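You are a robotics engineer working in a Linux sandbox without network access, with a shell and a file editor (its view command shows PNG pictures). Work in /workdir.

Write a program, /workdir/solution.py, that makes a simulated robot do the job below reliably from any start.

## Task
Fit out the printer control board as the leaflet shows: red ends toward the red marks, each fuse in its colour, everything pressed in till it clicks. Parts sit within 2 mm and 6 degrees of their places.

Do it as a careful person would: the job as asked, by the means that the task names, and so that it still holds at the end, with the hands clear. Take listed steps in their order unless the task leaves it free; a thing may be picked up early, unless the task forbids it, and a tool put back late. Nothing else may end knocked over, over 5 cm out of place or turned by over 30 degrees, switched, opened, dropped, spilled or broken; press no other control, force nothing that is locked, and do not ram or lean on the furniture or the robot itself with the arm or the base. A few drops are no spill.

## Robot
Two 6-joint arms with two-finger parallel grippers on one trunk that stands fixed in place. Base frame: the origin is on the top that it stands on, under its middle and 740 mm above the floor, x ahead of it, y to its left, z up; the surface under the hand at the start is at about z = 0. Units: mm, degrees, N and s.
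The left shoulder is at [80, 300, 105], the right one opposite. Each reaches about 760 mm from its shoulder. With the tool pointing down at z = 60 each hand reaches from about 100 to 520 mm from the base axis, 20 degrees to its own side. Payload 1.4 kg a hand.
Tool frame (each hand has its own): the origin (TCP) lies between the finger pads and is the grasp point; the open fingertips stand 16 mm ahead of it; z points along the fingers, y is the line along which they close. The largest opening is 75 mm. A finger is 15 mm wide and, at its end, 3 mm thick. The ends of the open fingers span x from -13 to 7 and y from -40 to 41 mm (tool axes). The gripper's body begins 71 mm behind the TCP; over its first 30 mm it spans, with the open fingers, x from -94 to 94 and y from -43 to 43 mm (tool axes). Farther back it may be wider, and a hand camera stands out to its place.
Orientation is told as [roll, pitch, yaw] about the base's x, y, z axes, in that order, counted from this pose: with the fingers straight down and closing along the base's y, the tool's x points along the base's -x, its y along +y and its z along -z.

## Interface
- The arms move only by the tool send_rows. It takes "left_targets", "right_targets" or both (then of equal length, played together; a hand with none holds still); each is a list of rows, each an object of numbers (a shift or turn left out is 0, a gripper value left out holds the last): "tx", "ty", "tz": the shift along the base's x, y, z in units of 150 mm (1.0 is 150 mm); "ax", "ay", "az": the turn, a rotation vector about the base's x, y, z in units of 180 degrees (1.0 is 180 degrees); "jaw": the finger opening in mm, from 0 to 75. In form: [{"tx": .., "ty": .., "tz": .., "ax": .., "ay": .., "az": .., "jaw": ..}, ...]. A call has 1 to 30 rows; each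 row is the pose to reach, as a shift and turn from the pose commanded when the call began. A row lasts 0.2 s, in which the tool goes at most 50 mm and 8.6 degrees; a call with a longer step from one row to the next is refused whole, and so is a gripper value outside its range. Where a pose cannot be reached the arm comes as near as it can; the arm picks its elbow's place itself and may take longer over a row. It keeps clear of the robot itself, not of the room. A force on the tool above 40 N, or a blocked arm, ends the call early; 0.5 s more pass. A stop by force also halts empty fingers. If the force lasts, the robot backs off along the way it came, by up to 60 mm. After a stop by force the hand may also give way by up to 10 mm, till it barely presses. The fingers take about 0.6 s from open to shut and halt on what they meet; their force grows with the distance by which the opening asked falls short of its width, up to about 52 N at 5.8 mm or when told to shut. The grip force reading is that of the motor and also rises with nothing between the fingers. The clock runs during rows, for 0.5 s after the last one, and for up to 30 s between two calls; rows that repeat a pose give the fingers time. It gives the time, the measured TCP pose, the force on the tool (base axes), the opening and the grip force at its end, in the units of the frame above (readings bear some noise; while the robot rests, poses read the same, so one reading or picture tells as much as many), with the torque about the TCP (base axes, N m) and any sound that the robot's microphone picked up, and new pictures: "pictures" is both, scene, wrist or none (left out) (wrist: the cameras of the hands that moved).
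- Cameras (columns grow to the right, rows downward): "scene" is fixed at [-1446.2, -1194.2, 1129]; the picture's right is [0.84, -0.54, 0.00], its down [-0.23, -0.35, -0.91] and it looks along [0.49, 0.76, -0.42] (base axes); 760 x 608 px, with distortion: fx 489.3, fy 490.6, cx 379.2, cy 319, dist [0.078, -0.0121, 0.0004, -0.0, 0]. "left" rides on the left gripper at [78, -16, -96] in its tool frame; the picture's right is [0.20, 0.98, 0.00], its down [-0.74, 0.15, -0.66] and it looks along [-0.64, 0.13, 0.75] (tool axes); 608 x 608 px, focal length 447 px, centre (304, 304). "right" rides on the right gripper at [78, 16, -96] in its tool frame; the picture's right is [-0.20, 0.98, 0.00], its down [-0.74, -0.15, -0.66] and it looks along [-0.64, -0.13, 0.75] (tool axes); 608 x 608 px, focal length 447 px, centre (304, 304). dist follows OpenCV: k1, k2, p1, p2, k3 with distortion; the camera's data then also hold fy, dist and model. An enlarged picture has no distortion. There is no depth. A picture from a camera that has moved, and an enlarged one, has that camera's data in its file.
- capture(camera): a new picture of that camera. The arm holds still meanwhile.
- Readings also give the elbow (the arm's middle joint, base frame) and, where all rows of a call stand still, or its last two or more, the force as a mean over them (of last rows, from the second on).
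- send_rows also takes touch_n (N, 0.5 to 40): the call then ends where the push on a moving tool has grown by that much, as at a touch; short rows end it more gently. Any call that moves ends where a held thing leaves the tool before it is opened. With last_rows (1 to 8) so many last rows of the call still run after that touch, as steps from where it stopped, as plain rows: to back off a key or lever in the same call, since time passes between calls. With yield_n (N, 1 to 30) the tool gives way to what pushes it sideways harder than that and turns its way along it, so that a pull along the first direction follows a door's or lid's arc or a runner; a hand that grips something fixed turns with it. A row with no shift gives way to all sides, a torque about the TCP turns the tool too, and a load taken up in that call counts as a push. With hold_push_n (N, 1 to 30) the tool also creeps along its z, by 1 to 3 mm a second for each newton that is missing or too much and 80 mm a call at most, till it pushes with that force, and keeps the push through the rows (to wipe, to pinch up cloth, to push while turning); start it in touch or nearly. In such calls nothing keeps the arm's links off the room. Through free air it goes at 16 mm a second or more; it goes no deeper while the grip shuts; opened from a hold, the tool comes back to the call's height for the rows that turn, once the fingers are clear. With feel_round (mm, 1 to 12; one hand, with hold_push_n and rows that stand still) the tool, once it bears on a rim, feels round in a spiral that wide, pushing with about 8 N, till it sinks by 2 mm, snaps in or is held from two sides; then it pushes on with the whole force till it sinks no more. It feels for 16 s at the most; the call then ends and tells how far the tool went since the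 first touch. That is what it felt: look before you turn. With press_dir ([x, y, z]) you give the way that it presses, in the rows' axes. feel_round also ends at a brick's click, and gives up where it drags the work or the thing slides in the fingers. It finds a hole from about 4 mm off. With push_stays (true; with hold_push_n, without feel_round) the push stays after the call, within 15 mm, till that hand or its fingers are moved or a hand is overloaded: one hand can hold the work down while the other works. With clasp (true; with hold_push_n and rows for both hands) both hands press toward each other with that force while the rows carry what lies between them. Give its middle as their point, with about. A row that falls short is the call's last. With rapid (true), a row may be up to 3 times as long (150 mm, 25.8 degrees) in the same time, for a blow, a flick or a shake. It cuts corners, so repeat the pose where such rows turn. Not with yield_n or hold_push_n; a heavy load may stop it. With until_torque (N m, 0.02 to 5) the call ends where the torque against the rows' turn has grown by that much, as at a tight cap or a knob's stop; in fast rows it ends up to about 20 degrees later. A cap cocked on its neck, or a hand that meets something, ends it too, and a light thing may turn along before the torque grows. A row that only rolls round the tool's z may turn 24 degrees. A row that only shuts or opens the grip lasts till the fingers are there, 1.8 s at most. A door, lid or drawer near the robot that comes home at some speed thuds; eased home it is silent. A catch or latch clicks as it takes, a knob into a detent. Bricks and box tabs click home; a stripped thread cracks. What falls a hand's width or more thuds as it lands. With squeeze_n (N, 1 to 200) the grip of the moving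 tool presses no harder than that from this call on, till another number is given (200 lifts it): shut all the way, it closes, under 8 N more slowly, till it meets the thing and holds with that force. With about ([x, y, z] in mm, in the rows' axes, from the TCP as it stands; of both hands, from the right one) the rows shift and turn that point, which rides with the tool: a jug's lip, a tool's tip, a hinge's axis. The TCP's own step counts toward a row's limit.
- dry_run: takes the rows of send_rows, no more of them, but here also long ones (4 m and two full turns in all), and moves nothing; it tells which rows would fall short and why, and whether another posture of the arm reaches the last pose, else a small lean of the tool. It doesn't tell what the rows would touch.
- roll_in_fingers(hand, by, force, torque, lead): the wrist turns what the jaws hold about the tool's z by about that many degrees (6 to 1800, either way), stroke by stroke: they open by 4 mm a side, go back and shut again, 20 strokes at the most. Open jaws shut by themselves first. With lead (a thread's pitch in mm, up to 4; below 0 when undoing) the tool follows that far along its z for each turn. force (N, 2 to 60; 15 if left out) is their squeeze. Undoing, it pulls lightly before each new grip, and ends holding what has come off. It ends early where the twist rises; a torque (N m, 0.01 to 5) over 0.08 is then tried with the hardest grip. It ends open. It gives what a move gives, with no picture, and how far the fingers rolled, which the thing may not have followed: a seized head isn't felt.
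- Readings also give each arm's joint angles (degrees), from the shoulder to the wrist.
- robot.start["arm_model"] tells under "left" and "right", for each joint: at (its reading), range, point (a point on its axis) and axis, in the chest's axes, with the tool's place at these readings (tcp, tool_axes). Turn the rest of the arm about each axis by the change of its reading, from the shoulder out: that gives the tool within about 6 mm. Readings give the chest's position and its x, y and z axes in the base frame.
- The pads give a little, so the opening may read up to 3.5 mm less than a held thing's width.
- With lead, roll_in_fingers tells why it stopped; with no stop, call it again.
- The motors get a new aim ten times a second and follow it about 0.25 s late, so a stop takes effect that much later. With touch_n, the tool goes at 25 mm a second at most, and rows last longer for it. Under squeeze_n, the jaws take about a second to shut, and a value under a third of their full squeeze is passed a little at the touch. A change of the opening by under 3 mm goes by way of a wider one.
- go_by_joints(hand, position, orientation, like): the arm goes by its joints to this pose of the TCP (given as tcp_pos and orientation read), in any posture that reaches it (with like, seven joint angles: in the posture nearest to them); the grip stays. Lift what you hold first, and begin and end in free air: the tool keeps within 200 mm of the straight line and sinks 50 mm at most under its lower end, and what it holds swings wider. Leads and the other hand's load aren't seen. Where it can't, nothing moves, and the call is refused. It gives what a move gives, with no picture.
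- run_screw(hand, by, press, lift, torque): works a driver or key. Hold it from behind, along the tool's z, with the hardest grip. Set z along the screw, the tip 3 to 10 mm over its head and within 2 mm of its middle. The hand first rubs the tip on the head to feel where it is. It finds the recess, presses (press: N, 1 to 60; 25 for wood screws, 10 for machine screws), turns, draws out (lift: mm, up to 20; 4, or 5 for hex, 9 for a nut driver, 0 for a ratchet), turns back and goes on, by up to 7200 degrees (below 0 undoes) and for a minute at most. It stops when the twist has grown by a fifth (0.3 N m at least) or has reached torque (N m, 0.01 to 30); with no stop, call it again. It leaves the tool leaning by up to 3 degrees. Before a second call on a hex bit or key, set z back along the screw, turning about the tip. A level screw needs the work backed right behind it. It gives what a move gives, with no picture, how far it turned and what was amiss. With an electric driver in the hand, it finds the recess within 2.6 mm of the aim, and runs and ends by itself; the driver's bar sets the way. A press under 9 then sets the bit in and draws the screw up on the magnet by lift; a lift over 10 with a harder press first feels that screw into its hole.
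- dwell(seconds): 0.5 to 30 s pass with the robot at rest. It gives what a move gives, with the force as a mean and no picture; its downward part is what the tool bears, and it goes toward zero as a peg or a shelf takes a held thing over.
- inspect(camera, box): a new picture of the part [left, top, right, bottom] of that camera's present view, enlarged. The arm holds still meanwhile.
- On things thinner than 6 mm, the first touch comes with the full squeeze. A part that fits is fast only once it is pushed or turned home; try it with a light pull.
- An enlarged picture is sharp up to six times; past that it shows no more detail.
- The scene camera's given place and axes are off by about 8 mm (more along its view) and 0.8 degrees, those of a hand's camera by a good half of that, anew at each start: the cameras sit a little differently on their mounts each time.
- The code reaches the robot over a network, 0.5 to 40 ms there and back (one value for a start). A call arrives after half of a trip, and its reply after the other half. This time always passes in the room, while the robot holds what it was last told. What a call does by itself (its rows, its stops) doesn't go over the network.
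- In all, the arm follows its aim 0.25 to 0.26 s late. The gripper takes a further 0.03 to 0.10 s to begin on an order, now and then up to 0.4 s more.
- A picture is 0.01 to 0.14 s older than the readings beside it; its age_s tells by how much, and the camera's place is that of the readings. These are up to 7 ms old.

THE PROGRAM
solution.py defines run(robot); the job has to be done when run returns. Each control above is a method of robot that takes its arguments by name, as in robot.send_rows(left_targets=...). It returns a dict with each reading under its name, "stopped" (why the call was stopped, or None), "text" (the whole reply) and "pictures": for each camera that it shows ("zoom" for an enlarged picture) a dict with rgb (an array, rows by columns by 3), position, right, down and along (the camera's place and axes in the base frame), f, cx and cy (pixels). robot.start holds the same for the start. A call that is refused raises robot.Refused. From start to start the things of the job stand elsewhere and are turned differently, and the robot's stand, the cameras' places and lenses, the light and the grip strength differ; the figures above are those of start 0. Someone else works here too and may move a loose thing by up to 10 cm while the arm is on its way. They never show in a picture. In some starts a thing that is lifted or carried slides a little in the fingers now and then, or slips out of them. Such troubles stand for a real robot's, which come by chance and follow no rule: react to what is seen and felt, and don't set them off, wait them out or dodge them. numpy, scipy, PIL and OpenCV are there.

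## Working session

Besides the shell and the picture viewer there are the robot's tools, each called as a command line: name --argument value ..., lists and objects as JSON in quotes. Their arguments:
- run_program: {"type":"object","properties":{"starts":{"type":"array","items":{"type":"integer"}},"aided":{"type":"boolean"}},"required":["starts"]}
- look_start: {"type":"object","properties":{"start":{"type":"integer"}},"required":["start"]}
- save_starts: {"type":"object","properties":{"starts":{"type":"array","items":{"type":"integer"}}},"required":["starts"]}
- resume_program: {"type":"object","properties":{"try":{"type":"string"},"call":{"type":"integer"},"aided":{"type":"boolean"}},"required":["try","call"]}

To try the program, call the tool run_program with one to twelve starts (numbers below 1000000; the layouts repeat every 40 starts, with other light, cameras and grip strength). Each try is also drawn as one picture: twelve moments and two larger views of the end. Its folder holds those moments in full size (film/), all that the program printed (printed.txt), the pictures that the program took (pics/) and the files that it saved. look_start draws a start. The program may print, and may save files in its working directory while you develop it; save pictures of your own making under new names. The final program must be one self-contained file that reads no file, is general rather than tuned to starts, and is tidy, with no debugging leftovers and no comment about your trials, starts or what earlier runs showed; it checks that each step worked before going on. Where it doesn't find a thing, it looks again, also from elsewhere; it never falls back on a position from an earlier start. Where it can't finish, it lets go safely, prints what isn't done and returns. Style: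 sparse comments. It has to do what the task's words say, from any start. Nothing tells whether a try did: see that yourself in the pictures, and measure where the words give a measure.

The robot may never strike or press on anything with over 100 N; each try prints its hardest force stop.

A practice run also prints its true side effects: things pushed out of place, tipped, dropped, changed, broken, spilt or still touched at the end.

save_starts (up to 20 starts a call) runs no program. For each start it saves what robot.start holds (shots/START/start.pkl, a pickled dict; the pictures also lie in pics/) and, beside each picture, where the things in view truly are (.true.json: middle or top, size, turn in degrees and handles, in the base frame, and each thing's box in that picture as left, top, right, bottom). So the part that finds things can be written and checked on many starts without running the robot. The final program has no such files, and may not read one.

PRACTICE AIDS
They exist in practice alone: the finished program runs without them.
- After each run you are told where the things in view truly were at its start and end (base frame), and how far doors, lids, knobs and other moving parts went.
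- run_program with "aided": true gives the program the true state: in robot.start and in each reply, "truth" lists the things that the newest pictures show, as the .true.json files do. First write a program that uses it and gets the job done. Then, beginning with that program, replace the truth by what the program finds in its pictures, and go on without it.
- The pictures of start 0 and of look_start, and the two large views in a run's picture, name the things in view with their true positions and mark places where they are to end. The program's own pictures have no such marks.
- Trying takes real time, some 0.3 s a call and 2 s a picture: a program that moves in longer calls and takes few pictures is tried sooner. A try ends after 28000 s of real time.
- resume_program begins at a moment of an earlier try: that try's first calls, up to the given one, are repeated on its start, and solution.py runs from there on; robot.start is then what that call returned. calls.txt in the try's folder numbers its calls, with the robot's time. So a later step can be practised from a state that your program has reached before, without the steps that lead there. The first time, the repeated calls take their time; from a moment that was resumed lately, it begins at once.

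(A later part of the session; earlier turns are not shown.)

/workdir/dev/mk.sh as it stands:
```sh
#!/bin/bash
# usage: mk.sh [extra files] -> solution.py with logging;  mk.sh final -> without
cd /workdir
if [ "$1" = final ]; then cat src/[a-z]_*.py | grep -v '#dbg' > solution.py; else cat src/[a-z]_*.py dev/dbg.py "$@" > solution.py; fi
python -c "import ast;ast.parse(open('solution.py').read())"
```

```bash
cd /workdir && dev/mk.sh && wc -l src/*.py solution.py && ls runs 2>/dev/null | tail -20; ls
```

```text
    80 src/a_geom.py
   235 src/b_fit.py
    53 src/c_parts.py
    94 src/d_kin.py
   186 src/e_arm.py
   199 src/f_find.py
   164 src/g_grip.py
   100 src/h_world.py
   260 src/i_plan.py
   568 src/j_job.py
  1993 solution.py
  3932 total
025_start35
025_start36
026_start37
026_start38
026_start39
027_start0
028_start0
029_start0
029_start13
029_start15
029_start34
029_start4
029_start9
030_start1
031_start36
031_start4
031_start6
031_start9
032_start6
033_start6
alltruth.txt
dev
pics
runs
shots
solution.py
src
start0
```

```bash
cd /workdir && cat src/j_job.py | sed -n 1,520p
```

```text
# ---------------------------------------------------------------- the job

SURVEY = np.array([[-15, -15, 105, 85, 45, 70], [-15, 0, 90, 85, 45, 70], [15, 15, 60, 85, 62, 110],
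                   [30, -45, 105, 85, 75, 110], [-45, -30, 120, 55, 45, 110], [-60, 0, 90, 70, 45, 110],
                   [-60, -30, 90, 85, 75, 110], [-75, -30, 120, 85, 75, 110], [0, -45, 120, 85, 135, -110],
                   [0, 0, 90, 85, 135, -110]], float)
Held = namedtuple("Held", "kind grip T")


class Setback(Exception):
    """A step that didn't work out."""


def insist(worked, trouble):
    if not worked:
        raise Setback(trouble)


def hover(arm, T):
    """The joint readings for a pose well above and behind a working pose."""
    way = Z - T[:3, 2]
    for height in np.linspace(max(45, 105 - T[2, 3]), 20, 5):
        q, margin = arm.solve(eased(arm, shifted(T, way * height / max(way[2], 1))))
        if margin > 1:
            break
    return q.clip(LOW + 1, HIGH - 1)


def squared(T, grip):
    """A part's pose in the tool frame, squared up and centred as shut fingers leave it."""
    middle = apply(T @ grip, 12 * Z)
    return shifted(turned(T, turn_onto(T[:3, :3] @ grip[:3, 1], Y), middle), -middle[1] * Y)


def close_up(arm, kind, T, slack):
    return arm.look() if kind.large else arm.zoom(apply(T, kind.shape.centre), kind.shape.radius + slack)


class Job:
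    def __init__(self, robot):
        self.arms = [Arm(robot, "left"), Arm(robot, "right")]
        self.kinds, self.world, self.lost, self.tried = make_kinds(), World(), [], []

    def other(self, arm):
        return self.arms[arm is self.arms[0]]

    # ------------------------------------------------------------ getting about

    def travel(self, arm, q, opening=None, alone=True):
        other = self.other(arm)
        if alone:
            self.park(other)
        stops = find_way(arm, q, self.world.solids() + body(other), max(arm.opening, opening or 0))
        insist(arm.swing(stops, jaw=opening), "the arm was stopped on its way")

    def park(self, arm):
        if np.abs(arm.angles - PARK).max() > 5:
            self.travel(arm, PARK, alone=False)

    def face(self, point, distance, earlier):
        """Turn a camera on a point, from another side than the earlier ones. Gives its arm."""
        solids, options = self.world.solids(), []
        for scale in (1, 1.3, 0.75, 1.7):
            for arm in self.arms:
                q, ways = viewpoints(arm, point, scale * distance, solids)
                cost = np.abs(q - arm.angles).max(1) / 120 + 4 * np.abs(ways[:, 2] + 0.87) + 3 * bool(arm.held)
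                cost += (np.abs(self.other(arm).angles - PARK).max() > 5) + 0.1 * np.maximum(q[:, 1] - 40, 0)
                cost += sum(4 * ramp(ways @ way, 0.6, 1) for way in earlier)
                options += [(c, arm, *rest) for c, *rest in zip(cost, q, ways)]
            if options:
                _, arm, q, way = min(options, key=lambda option: option[0])
                self.travel(arm, q, None if arm.held else 75)
                earlier.append(way)
                return arm
        return None

    def picture(self, arm):
        """A wide picture, without what the hand holds."""
        pic = arm.look()
        if arm.held:
            pic.hide(arm.held.kind.shape, arm.T @ arm.held.T)
        return pic

    # ------------------------------------------------------------ finding things

    def survey(self):
        pics = []
        for arm in self.arms:
            for q in SURVEY:
                insist(arm.swing([q], jaw=75), "the arm was stopped while looking round")
                pics.append(arm.look())
            insist(arm.swing([PARK]), "the arm was stopped while looking round")
        return pics

    def get_bearings(self):
        world = self.world
        for arm in self.arms:
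            arm.swing([PARK])
        pics = self.survey()
        for arm in self.arms:
            own = [pic for pic in pics if pic.arm is arm]
            arm.balance = white_balance(own)
            arm.seat, _ = find_mount(own, arm.seat, arm.opening)
            arm.adjust(np.zeros(9))
        board = spot_board(pics, 4)
        insist(board is not None, "the board isn't to be seen")
        world.board, world.leaflet, world.trays = level(board), spot_leaflet(pics), spot_trays(pics)
        log("rough board", world.board[:2, 3], heading(world.board), "leaflet", world.leaflet[:2, 3])  #dbg
        first = world.board
        for _ in range(3):
            world.board, misses = calibrate(self.arms, self.board_views(), world.board)
            log("calibrated", world.board[:2, 3], heading(world.board), misses, *(a.errors for a in self.arms))  #dbg
            if misses.max() < 4:
                break
            self.find_board()
        self.take_stock(pics if gap(first, world.board)[0] < 30 else None)

    def board_views(self):
        """Sights of the board from widely different postures of both arms."""
        world, views = self.world, []
        for arm in self.arms:
            visited, board = [], None
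            for _ in range(6):
                centre = apply(world.board, PCB * Z)
                q = np.vstack([viewpoints(arm, centre, far, world.solids(), 38)[0] for far in (230, 300)])
                if not len(q):
                    break
                apart = np.linalg.norm((q[:, None] - (visited or [q.mean(0)])) * [2, 1, 1, 1, 1, 0.5], axis=2)
                visited.append(q[apart.min(1).argmax()])
                self.travel(arm, visited[-1], 75)
                pic = arm.look()
                board = spot_board([pic], 4)
                if board is not None:
                    T, spread, found = refined(BOARD, pic, board, (1.5, 1.2, 1), 20, 10)
                    log("view", arm.name, visited[-1], T[:3, 3], heading(T), found)  #dbg
                    views.append((pic, pic.back @ T, spread))
                    if gap(level(T), world.board)[0] > 35:
                        world.board = level(T)
                pic.trim()
        insist(len(views) > 3, "the board isn't to be seen")
        return views

    def find_board(self):
        """Look for the board where it was, and then round about."""
        world, earlier = self.world, []
        start = aim = apply(world.board, PCB * Z)
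        for turn in range(0, 720, 90):
            arm = self.face(aim, 300, earlier)
            if arm:
                pic = self.picture(arm)
                sight = self.board_in([pic])
                if sight.found > 0.72:
                    world.board = level(sight.T)
                    return
                board = spot_board([pic], shape=world.shape)
                log("find board", aim, None if board is None else board[:3, 3])  #dbg
                if board is not None:
                    world.board, aimed, aim = level(board), aim, apply(level(board), PCB * Z)
                    if np.linalg.norm(aim - aimed) < 10:
                        return
                    continue
            aim = start + rot(turn * Z) @ (90 * X)
        raise Setback("the board isn't to be seen")

    def take_stock(self, pics=None):
        """Find all loose parts afresh."""
        if pics is None:
            for arm in self.arms:
                self.park(arm)
            pics = self.survey()
        world = self.world
        world.leaflet, world.trays, world.things = spot_leaflet(pics), spot_trays(pics), []
        world.note(pics)
        log("leaflet", world.leaflet[:2, 3], heading(world.leaflet), "trays", [T[:2, 3] for T in world.trays])  #dbg
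        self.identify_all()

    def search(self, point):
        """Look round a point for things that aren't known."""
        earlier, pics = [], []
        for _ in range(2):
            arm = self.face(point, 320, earlier)
            pics += [self.picture(arm)] if arm else []
        self.world.note(pics)
        self.identify_all()

    def identify_all(self):
        world = self.world
        log("candidates", [(t.point[:2].round(), t.colours) for t in world.things if not t.kind])  #dbg
        while unknown := [thing for thing in world.things if not thing.kind]:
            thing = max(unknown, key=lambda t: (TEAL in t.colours, t.point[1]))
            self.identify(thing)
            log("identified", thing.point, thing.kind and (thing.kind.name, thing.sight.T[2, :3], heading(thing.sight.T), thing.sight.found))  #dbg
            twins = [t for t in world.things if t.kind is thing.kind and np.linalg.norm(t.point - thing.point) < 12]
            if not thing.kind or len(twins) > 1:
                world.things.remove(thing)

    def identify(self, thing):
        """Tell a thing's kind and pose from close by, from up to three sides."""
        kinds = [kind for kind in self.kinds if kind.colour in thing.colours and self.world.free_seats(kind)]
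        large, earlier, best = TEAL in thing.colours, [], None
        for _ in range(3 * bool(kinds)):
            arm = self.face(thing.point, 320 if large else 190, earlier)
            if not arm:
                break
            pic = arm.look() if large else arm.zoom(thing.point, 38)
            point = nearest_patch(pic, thing.point, thing.colours, self.world.known())
            if point is None:
                break
            result = recognise(kinds, pic, point, self.world.floor(point), 45 if large else 9)
            log("recognise", point, result and (result[0].name, result[1].found))  #dbg
            if result and (best is None or result[1].found > best[1].found):
                best = result
                thing.seen(*best)
            if best and best[1].found > 0.75:
                break

    def follow(self, arm, kind, sight, slack):
        """Bring the sight of a part up to date; None if it isn't there."""
        pic = close_up(arm, kind, sight.T, slack)
        spread = sight.spread + doubt(sight.T, slack / 5, slack / 8)
        patch = Patch(pic, kind.shape, apply(sight.T, kind.shape.centre), slack)
        new = Sight(*fit(kind.shape, patch.slide(sight.T)[2], [pic], kind.reaches, sight.T, spread))
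        share = patch.slide(new.T)[1]
        log("follow", kind.name, offset(sight.T, new.T, kind.shape.centre), new.found, share, show=(pic, kind.shape, new.T))  #dbg
        return new if new.found > (0.45 if share > 0.25 else 0.6) else None

    def watch(self, arm, thing, slack):
        sight = self.follow(arm, thing.kind, thing.sight, slack)
        if not sight:
            self.world.things.remove(thing)
            self.lost.append((thing.point, thing.kind))
        insist(sight, f"the {thing.kind.name} is no longer where it was")
        thing.seen(thing.kind, sight)

    # ------------------------------------------------------------ holding

    def grasp(self, arm, kind, g, T):
        """Shut the fingers on a part."""
        arm.jaws(0)
        log("grasp", kind.name, arm.opening, kind.widths[g], offset(T @ kind.grips[g], arm.T, 16 * Z))  #dbg
        widest = np.ptp(kind.shape.corners @ kind.grips[g, :3, 1])
        if not max(0.7, kind.widths[g] - 4.5) < arm.opening < widest + 1:
            arm.jaws(max(arm.opening, kind.widths[g]) + 6)
            return False
        arm.held = Held(kind, g, squared(inv(arm.T) @ T, kind.grips[g]))
        return True

    def check_hold(self, arm, pic=None):
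        """Measure how the part sits in the fingers. Tells whether that is much as it was."""
        kind, g, T = arm.held
        insist(arm.opening > 0.7, f"the {kind.name} has slipped out")
        pic = pic or close_up(arm, kind, arm.T @ T, 8)
        prior, axes = arm.T @ squared(T, kind.grips[g]), arm.T[:3, :3]

        def measured(start, slide):
            spread = doubt(prior, (slide, 0.3, slide), (1.2, 3 * slide, 1), axes)
            return Sight(*fit(kind.shape, start, [pic], kind.reaches, prior, spread))

        sight = measured(prior, 2)
        if sight.found < 0.7:
            patch = Patch(pic, kind.shape, apply(prior, kind.shape.centre), 10)
            tilted = [turned(prior, rot(lean * axes[:, 1]), apply(arm.T, 12 * Z)) for lean in range(-60, 61, 10)]
            starts = [start for _, _, start in sorted(map(patch.slide, tilted), key=lambda t: -t[0])[:4]]
            sight = max([sight] + [measured(start, 6) for start in starts], key=lambda s: s.found)
        log("hold", kind.name, arm.opening, offset(inv(T), inv(sight.T) @ arm.T, 16 * Z), sight.found, show=(pic, kind.shape, sight.T))  #dbg
        if sight.found > 0.4:
            arm.held = Held(kind, g, inv(arm.T) @ sight.T)
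        far, turn = gap(T, arm.held.T)
        return far < 3.5 and turn < 10

    def release(self, arm, spare):
        held, arm.held = arm.held, None
        arm.jaws(max(held.kind.widths[held.grip], arm.opening + 1) + spare)

    def withdraw(self, arm):
        arm.line(raised(arm.T, 14))
        arm.line(arm.tool(hover(arm, raised(arm.T, -14))))

    # ------------------------------------------------------------ the steps

    def pick(self, kind):
        """Take up the part of a kind that is easiest to get seated."""
        world, options = self.world, []
        for thing in [t for t in world.things if t.kind is kind]:
            failures = [cost for point, cost in self.tried if np.linalg.norm(point - thing.point) < 12]
            options.append((thing, picking(self.arms, kind, thing.sight.T, world.solids(thing)) + sum(failures), failures))
        thing, start, failures = min(options, key=lambda option: option[1].min())
        best = np.isfinite(start.min()) and Routes(world, self.arms, kind, world.solids(thing)).best(start)
        if (not best or len(failures) % 3 == 2) and not kind.large:
            self.tried.append((thing.point, 0))
            return self.dislodge(thing)
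        insist(best, f"no way to take the {kind.name}")
        arm, g = self.arms[best[0]], best[1]
        self.tried.append((thing.point, 3 * np.outer([a is arm for a in self.arms], kind.alike(g))))
        log("PICK", kind.name, thing.point, arm.name, g, kind.widths[g], start[best], (thing.sight.T @ kind.grips[g])[:3, 2])  #dbg

        def goal(height):
            return raised(thing.sight.T @ kind.grips[g], height)

        self.travel(arm, hover(arm, goal(0)), kind.widths[g] + 8)
        self.watch(arm, thing, 10)
        insist(arm.solve(goal(14))[1] > 0 and arm.line(goal(17), touch_n=18), "the hand met something on its way down")
        self.watch(arm, thing, 4)
        arm.settle(goal(14), 1.0)
        arm.line(goal(-5 * kind.shallow[g]), step=5, touch_n=10)
        self.watch(arm, thing, 3)
        miss = offset(goal(0), arm.T, 16 * Z)[:3]
        log("down", miss, arm.stopped)  #dbg
        insist(arm.T[2, 3] - goal(0)[2, 3] < 3.5, "the fingers didn't get round the part")
        if not kind.shallow[g]:
            arm.settle(goal(0), 1.5, 0 * Z)
        insist(self.grasp(arm, kind, g, thing.sight.T), f"the fingers missed the {kind.name}")
        world.things.remove(thing)
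        self.tried.pop()
        self.withdraw(arm)

    def dislodge(self, thing):
        """Drag a part out of a tight spot."""
        kind, solids = thing.kind, self.world.solids(thing)
        plan = dragging(self.arms, thing, solids)
        insist(plan, f"no way to take the {kind.name}")
        arm, T, opening, shift = plan
        log("DRAG", kind.name, thing.point, arm.name, T[:3, 2], opening, shift)  #dbg
        first = thing.point

        def goal(height):
            return shifted(T, thing.point - first + height * Z)

        self.travel(arm, hover(arm, T), opening)
        self.watch(arm, thing, 10)
        insist(arm.line(goal(17), touch_n=18), "the hand met something on its way down")
        self.watch(arm, thing, 4)
        arm.settle(goal(14), 1.0)
        arm.line(goal(0 if opening else -6), step=4, touch_n=8)
        log("down", offset(goal(0), arm.T, 16 * Z)[:3], arm.stopped)  #dbg
        insist(arm.T[2, 3] - goal(0)[2, 3] < 4, f"the fingers didn't get down to the {kind.name}")
        if opening:
            arm.jaws(0)
            arm.line(shifted(arm.T, shift + 2 * Z), step=5)
            arm.line(shifted(goal(0), shift), step=3, touch_n=8)
            arm.jaws(opening)
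        else:
            arm.line(shifted(arm.T, shift), step=3, hold_push_n=5, press_dir=[0, 0, -1])
        log("dragged", (arm.T - goal(0))[:3, 3], arm.opening, arm.force)  #dbg
        self.withdraw(arm)
        self.world.things.remove(thing)
        self.world.things.append(Thing(thing.point + shift, [kind.colour]))
        self.identify_all()

    def carry_on(self, arm):
        """Take the next step with the part in the hand."""
        self.check_hold(arm)
        routes = Routes(self.world, self.arms, arm.held.kind, self.world.solids(), arm.held)
        start = np.full(routes.value.shape, np.inf)
        start[self.arms.index(arm), -1] = 0
        best = routes.best(start)
        if not best:
            self.let_go(arm)
        insist(best, "there was no way on with the part in the hand")
        step, target = routes.steps[best]
        log("STEP", step, arm.name, routes.value[best], target if step == "pass" else target[:3, 3])  #dbg
        {"seat": self.seat, "put": self.put, "pass": self.hand_over}[step](arm, target)

    def put(self, arm, T):
        """Set the part down for another grip."""
        kind = arm.held.kind
        self.travel(arm, hover(arm, T @ inv(arm.held.T)))
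        self.check_hold(arm)
        goal = T @ inv(arm.held.T)
        insist(arm.solve(goal)[1] > 0 and arm.line(raised(goal, 6), touch_n=18), "the place isn't free")
        arm.line(raised(goal, -9), step=3, touch_n=8)
        log("put", arm.T[2, 3] - goal[2, 3], arm.stopped)  #dbg
        insist(arm.opening > 0.7, f"the {kind.name} has slipped out")
        T = arm.T @ arm.held.T
        self.release(arm, 8)
        thing = Thing(None, [kind.colour])
        thing.seen(kind, Sight(T, doubt(T, 2, 5), 1.0))
        self.world.things.append(thing)
        self.withdraw(arm)

    def let_go(self, arm):
        T = lodging(self.world, arm, self.world.solids())
        insist(T is not None, "there is no room to put a part down")
        self.put(arm, T)

    def hand_over(self, giver, g):
        kind, taker = giver.held.kind, self.other(giver)
        grip = kind.grips[g]
        T = meeting(self.world, giver, inv(giver.held.T), taker, grip, self.world.solids())
        insist(T is not None, f"no place to pass the {kind.name}")
        self.travel(giver, giver.solve(T @ inv(giver.held.T))[0])
        self.travel(taker, taker.solve(T @ grip @ pose(p=-50 * Z))[0], kind.widths[g] + 9, alone=False)
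        taken = self.check_hold(giver) and self.take(taker, kind, g, giver.T @ giver.held.T)
        if taken:
            self.release(giver, 6)
        leaver = giver if taken else taker
        leaver.line(leaver.T @ pose(p=-50 * Z), step=10)
        self.park(leaver)
        insist(taken, f"the other hand didn't get the {kind.name}")

    def take(self, arm, kind, g, T):
        """Close in on a part that the other hand holds out, and grip it."""
        sight, grip = Sight(T, doubt(T, 3.5, 1.5), 1.0), kind.grips[g]
        for slack, back, tolerance in ((11, 20, 2.0), (4, 14, 0.8)):
            sight = self.follow(arm, kind, sight, slack)
            if not (sight and arm.settle(sight.T @ grip @ pose(p=-back * Z), tolerance, arm.T[:3, 2])):
                return False
        return (arm.line(sight.T @ grip, step=5, touch_n=10) and arm.settle(sight.T @ grip, 1.2, 0 * Z)
                and self.grasp(arm, kind, g, sight.T))

    def board_in(self, pics, sight=None, slack=3.0):
        """The board in pictures, near an earlier sight of it or else near where it is taken to be."""
        sight = sight or Sight(self.world.board, np.zeros((6, 6)), 1.0)
        reaches = (6, 4, 3, 2, 1.5, 1) if slack > 2 else (2, 1.5, 1, 0.7)
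        spread = sight.spread + doubt(sight.T, slack, slack / 3)
        new = Sight(*fit(self.world.shape, sight.T, pics, reaches, sight.T, spread))
        log("board", offset(sight.T, new.T, BOARD.centre), new.found, show=(pics[-1], self.world.shape, new.T))  #dbg
        return new

    def seat(self, arm, seat):
        """Press the part into its seat till it clicks."""
        kind, world = arm.held.kind, self.world
        board = Sight(world.board, np.zeros((6, 6)), 1.0)

        def goal(height):
            return raised(board.T @ seat @ inv(arm.held.T), height)

        def take_aim(slack):
            nonlocal board
            pics = [arm.look()] + ([] if kind.large else [close_up(arm, kind, arm.T @ arm.held.T, 14)])
            self.check_hold(arm, pics[-1])
            for pic in pics:
                pic.hide(kind.shape, arm.T @ arm.held.T)
            sight = self.board_in(pics, board, slack)
            insist(sight.found > 0.45 or kind.large, "the board is no longer where it was")
            board = sight if sight.found > 0.45 else board
            insist(arm.solve(goal(0))[1] > 0, "the seat is out of reach with this grip")

        aside = -60 * np.sign(arm.mount[1, 3]) * Y * kind.large  # so that the camera sees past the part
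        self.travel(arm, hover(arm, goal(0) @ pose(p=aside)))
        if not self.check_hold(arm):
            return
        board = self.board_in([self.picture(arm)])
        insist(board.found > 0.55, "the board is no longer where it was")
        world.board = level(board.T)
        if kind.large:
            self.travel(arm, hover(arm, goal(0)))
        insist(arm.line(goal(kind.depth + 6), touch_n=18), "the hand met something on its way down")
        take_aim(1.0)
        arm.clicked = False
        for push, shift in ((10, 0), (10, 0), (18, 1.3), (18, -1.3), (25, 2.4), (25, -2.4)):
            sideways = shift * unit(np.cross(arm.T[:3, 1], Z))
            insist(arm.settle(shifted(goal(kind.depth + 2), sideways), 0.6), "the hand was stopped over the seat")
            log("aim", offset(goal(kind.depth + 2), arm.T, 16 * Z))  #dbg
            arm.line(shifted(goal(-7), sideways), step=4, touch_n=push)
            height = arm.T[2, 3] - goal(0)[2, 3]
            log("pushed", push, shift, "click" * arm.clicked, height, (arm.T - goal(0))[:2, 3], arm.force)  #dbg
            for harder in (18, 30):
                if not arm.clicked and height < kind.depth - 2:
                    arm.line(raised(arm.T, -16), step=4, touch_n=harder)
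                    log("harder", harder, "click" * arm.clicked, arm.T[2, 3] - goal(0)[2, 3], arm.force)  #dbg
            if arm.clicked:
                break
            arm.line(raised(arm.T, kind.depth + 4 - height))
            take_aim(0.3)
        insist(arm.clicked, f"the {kind.name} doesn't go in")
        arm.line(raised(arm.T, 1.5))
        self.release(arm, 5)
        world.set_seated(world.seated + [(kind, seat)])
        self.withdraw(arm)
        self.confirm(arm, board, kind, seat)

    def confirm(self, arm, board, kind, seat):
        """See that a part is in its seat, if need be from elsewhere."""
        world, earlier = self.world, []
        for _ in range(3):
            pic = close_up(arm, kind, board.T @ seat, 30)
            T = self.board_in([pic], board, 2.5).T @ seat
            sight = refined(kind.shape, pic, T, kind.reaches[2:], 1.0, 2)
            log("confirm", offset(T, sight.T, kind.shape.centre), sight.found, show=(pic, kind.shape, sight.T))  #dbg
            if sight.found > 0.45 and gap(sight.T, T)[0] < 3 and gap(sight.T, T)[1] < 6:
                return
            self.find_board()
            arm = self.face(apply(world.board @ seat, kind.shape.centre), 300 if kind.large else 190, earlier) or arm
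            board = self.board_in([self.picture(arm)])
        world.set_seated(world.seated[:-1])
        self.lost.append((apply(board.T @ seat, kind.shape.centre), kind))
        raise Setback(f"the {kind.name} hasn't stayed in its seat")

    def get_clear(self):
        """Note what has slipped out of the fingers, and lift the hands."""
        for arm in self.arms:
            if arm.held:
                arm.jaws(0)
            if arm.held and arm.opening < 0.7:
                self.lost.append((apply(arm.T @ arm.held.T, arm.held.kind.shape.centre) * [1, 1, 0], arm.held.kind))
                arm.held = None
            if arm.T[2, 3] < 100:
                self.withdraw(arm)

    def recover(self):
        """Find again, after a setback, what may have moved."""
        self.get_clear()
        self.find_board()
        while self.lost:
            point, kind = self.lost.pop()
            point = np.r_[point[:2], self.world.floor(point) + 10]
            self.world.things.append(Thing(point, [kind.colour]))
            self.search(point)

    def fit_out(self, kind):
        """Seat all parts of a kind. Tells whether that worked."""
        patience, shaken, self.tried = 12 + 3 * len(kind.seats), False, []
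        patience = 4 + len(kind.seats)  #dbg
        for _ in range(10 + 10 * len(kind.seats)):
            if not self.world.free_seats(kind) or patience < 0:
                break
            try:
```

```bash
cd /workdir && sed -n 520,570p src/j_job.py; cat src/e_arm.py
```

```text
            try:
                if shaken:
                    self.recover()
                shaken = False
                holders = [arm for arm in self.arms if arm.held]
                if holders:
                    self.carry_on(holders[0])
                elif any(thing.kind is kind for thing in self.world.things):
                    self.pick(kind)
                else:
                    patience -= 3
                    self.take_stock()
            except Setback as trouble:
                log("SETBACK", trouble, [a.stopped for a in self.arms])  #dbg
                patience, shaken = patience - 1, True
        return not self.world.free_seats(kind)

    def finish(self):
        """Put down what is held, and take the hands away."""
        for _ in range(4):
            try:
                self.get_clear()
                for arm in self.arms:
                    if arm.held:
                        self.let_go(arm)
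                for arm in self.arms:
                    self.park(arm)
                return
            except Setback as trouble:
                print(trouble)


def run(robot):
    robot = Recorder(robot)  #dbg
    job = Job(robot)
    JOB.append(job)  #dbg
    try:
        job.get_bearings()
        for kind in job.kinds:
            if not (job.fit_out(kind) or go_on(job)):  #dbg
                break  #dbg
            continue  #dbg
            if not job.fit_out(kind):
                break
    except Setback as trouble:
        print(trouble)
    job.finish()
    left = [kind.name for kind in job.kinds for _ in job.world.free_seats(kind)]
    print("Not fitted: " + ", ".join(left) if left else "All parts are fitted.")


class Picture:
    """A hand camera's picture. Its pose follows the arm's calibration."""

    def __init__(self, data, arm):
        self.rgb, self.size = np.ascontiguousarray(data["rgb"]), len(data["rgb"])
        self.f, self.c = float(data["f"]), np.array([data["cx"], data["cy"]], float) - 0.5
        self.arm, self.angles, self.opening = arm, arm.angles, arm.opening

    @property
    def T(self):
        return self.arm.placed(tuple(self.angles))[0]

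    @property
    def back(self):
        return self.arm.placed(tuple(self.angles))[1]

    @cached_property
    def smooth(self):
        return cv2.GaussianBlur(self.rgb * self.arm.balance, (0, 0), 0.7)

    @cached_property
    def maps(self):
        return colour_maps(self.smooth)

    @cached_property
    def hidden(self):
        """The pixels that the hand itself covers."""
        mask = np.zeros((self.size, self.size), np.uint8)
        for outline in finger_outlines(self, inv(self.arm.mount), self.opening):
            cv2.fillConvexPoly(mask, outline.clip(-1e5, 1e5).round().astype(np.int32), 1)
        mask[max(0, int(self.c[1] + 0.32 * self.f)):] = 1
        return grow(mask, 1 + self.f / 400)

    def trim(self):
        """Free what can be computed again."""
        for name in ("smooth", "maps", "hidden"):
            self.__dict__.pop(name, None)

    def project(self, points):
        return self.f * points[..., :2] / np.maximum(points[..., 2:], 1.0) + self.c

    def pixel(self, points):
        return self.project(apply(self.back, points))

    def ray(self, uv):
        uv = np.asarray(uv, float)
        return unit(np.concatenate([(uv - self.c) / self.f, np.ones(uv.shape[:-1] + (1,))], -1))

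    def point(self, uv, z):
        """Where the rays through pixels come down to a height."""
        d = self.ray(uv) @ self.T[:3, :3].T
        return self.T[:3, 3] + d * (z - self.T[2, 3]) / np.minimum(d[..., 2:], -0.05)

    def sees(self, uv, border=3):
        ok = ((uv > border) & (uv < self.size - 1 - border)).all(-1)
        at = uv[ok].round().astype(int)
        ok[ok] = self.hidden[at[:, 1], at[:, 0]] == 0
        return ok

    def drawing(self, shape, T):
        return shape.draw(self.back @ T, self.project, self.size)

    def hide(self, shape, T):
        self.hidden |= grow(self.drawing(shape, T) > 0, 1 + self.f / 400)


def grow(mask, radius):
    return cv2.dilate(mask.astype(np.uint8), np.ones((2 * int(radius) + 1,) * 2))


class Arm:
    """One arm with its camera. Poses are true ones: the readings with the joints' offsets added."""

    def __init__(self, robot, name):
        self.robot, self.name, self.side = robot, name, 1 if name == "left" else -1
        self.base = np.array([60.0, 300.0 * self.side, 0.0])
        self.lag, self.balance = np.zeros(6), np.ones(3, np.float32)
        self.held, self.clicked, self.barred = None, False, []
        self.read(robot.start)
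        camera = robot.start["pictures"][name]
        self.seat = inv(self.reading) @ pose(frame(camera["right"], camera["down"], camera["along"]), camera["position"])
        self.adjust(np.zeros(9))

    def adjust(self, errors):
        """Take on six joint offsets and the camera's turn on its seat."""
        self.errors, self.offsets, self.mount = errors, errors[:6], self.seat @ pose(rot(errors[6:]))

        @lru_cache(64)
        def placed(angles):
            T = links(self.side, angles + self.offsets)[0] @ self.mount
            return T, inv(T)

        self.placed = placed

    def read(self, reply):
        R = Rotation.from_euler("xyz", reply[self.name + "_orientation"], degrees=True).as_matrix() @ DOWN
        self.reading = pose(R, reply[self.name + "_tcp_pos"])
        self.angles = joints(self.side, self.reading)[0]
        self.force = np.array(reply[self.name + "_ft_force"], float)  #dbg
        self.opening = float(reply[self.name + "_grip_width"])
        self.stopped = reply.get("stopped")  #dbg
        self.clicked |= bool(re.search(r"heard:.*(snap|click)", reply.get("text", "")))

    @property
    def T(self):
        return self.tool(self.angles)

    def tool(self, q):
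        return links(self.side, q + self.offsets)[0]

    def solve(self, T):
        """Joint readings for tool poses, and their margins."""
        q = joints(self.side, T)[0] - self.offsets
        return q, self.margin(q)

    def margin(self, q):
        """How many degrees joint readings stay inside their ranges and away from postures that were refused."""
        return np.min([np.minimum(q - LOW, HIGH - q).min(-1), q[..., 2] - 27]
                      + [np.abs(q - other).max(-1) - 10 for other in self.barred], 0)

    def play(self, path, jaw=None, **options):
        """Send readings to reach, one a row. Tells whether they all ran."""
        origin = self.reading
        for first in range(0, len(path), 30):
            rows = []
            for T in path[first:first + 30]:
                values = np.r_[(T[:3, 3] - origin[:3, 3]) / 150, rotvec(T[:3, :3] @ origin[:3, :3].T) / 180]
                rows.append(dict(zip(("tx", "ty", "tz", "ax", "ay", "az"), values.tolist())))
                if jaw is not None:
                    rows[-1]["jaw"] = float(np.clip(jaw, 0, 75))
            reply = self.robot.send_rows(**{self.name + "_targets": rows}, **options)
            self.read(reply)
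            if refused := re.search(r"row (\d+): the arm would meet the robot", reply["text"]):
                self.barred.append(joints(self.side, path[first + int(refused[1]) - 1])[0])
            if reply["stopped"] or "out of reach" in reply["text"]:
                self.lag = np.zeros(6)
                return False
            origin = T
        self.lag = np.clip(self.lag + joints(self.side, origin)[0] - self.angles, -PLAY, PLAY)
        return True

    def line(self, goal, step=25.0, **options):
        """Move the tool straight to a pose, allowing for the joints' friction."""
        q = self.solve(goal)[0]
        q = q + ramp(np.abs(q - self.angles), 0.03, 0.15) * (np.sign(q - self.angles) * PLAY - self.lag)
        goal = links(self.side, q.clip(LOW + 0.3, HIGH - 0.3))[0]
        far, turn = gap(self.reading, goal)
        n = int(max(far / step, turn / 6)) + 1
        return self.play([blend(self.reading, goal, (k + 1) / n) for k in range(n)], **options)

    def settle(self, goal, tolerance, way=Z):
        """Close in on a pose till the fingertips are within a tolerance of it, or thrice that along a way."""
        for _ in range(4):
            miss = apply(self.T, 16 * Z) - apply(goal, 16 * Z)
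            if np.linalg.norm(miss - 0.67 * way * (miss @ way)) < tolerance and gap(self.T, goal)[1] < 0.4 + tolerance:
                break
            if not self.line(goal):
                return False
        return True

    def swing(self, stops, **options):
        """Move through rows of joint readings."""
        path, q, s = [], self.angles, np.linspace(0, 1, 41)
        for goal in stops:
            fine = links(self.side, q + s[:, None] * (goal - q))[0]
            rows = np.cumsum([0] + [max(far / 40, turn / 7.5, 1e-6) for far, turn in map(gap, fine, fine[1:])])
            marks = np.interp(np.linspace(0, rows[-1], int(rows[-1]) + 2)[1:], rows, s)
            path += list(links(self.side, q + marks[:, None] * (goal - q))[0])
            q = goal
        return self.play(path, **options)

    def jaws(self, opening):
        return self.play([self.reading], jaw=opening)

    def look(self):
        return Picture(self.robot.capture(camera=self.name)["pictures"][self.name], self)

    def zoom(self, point, radius):
        """An enlarged picture of what lies within a radius of a point."""
        p = apply(inv(self.T @ self.mount), point)
        half = int(np.clip(447 * radius / max(p[2], 1), 51, 304))
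        u, v = np.clip(304 + 447 * p[:2] / max(p[2], 1), half, 608 - half).astype(int).tolist()
        reply = self.robot.inspect(camera=self.name, box=[u - half, v - half, u + half, v + half])
        return Picture(reply["pictures"]["zoom"], self)
```

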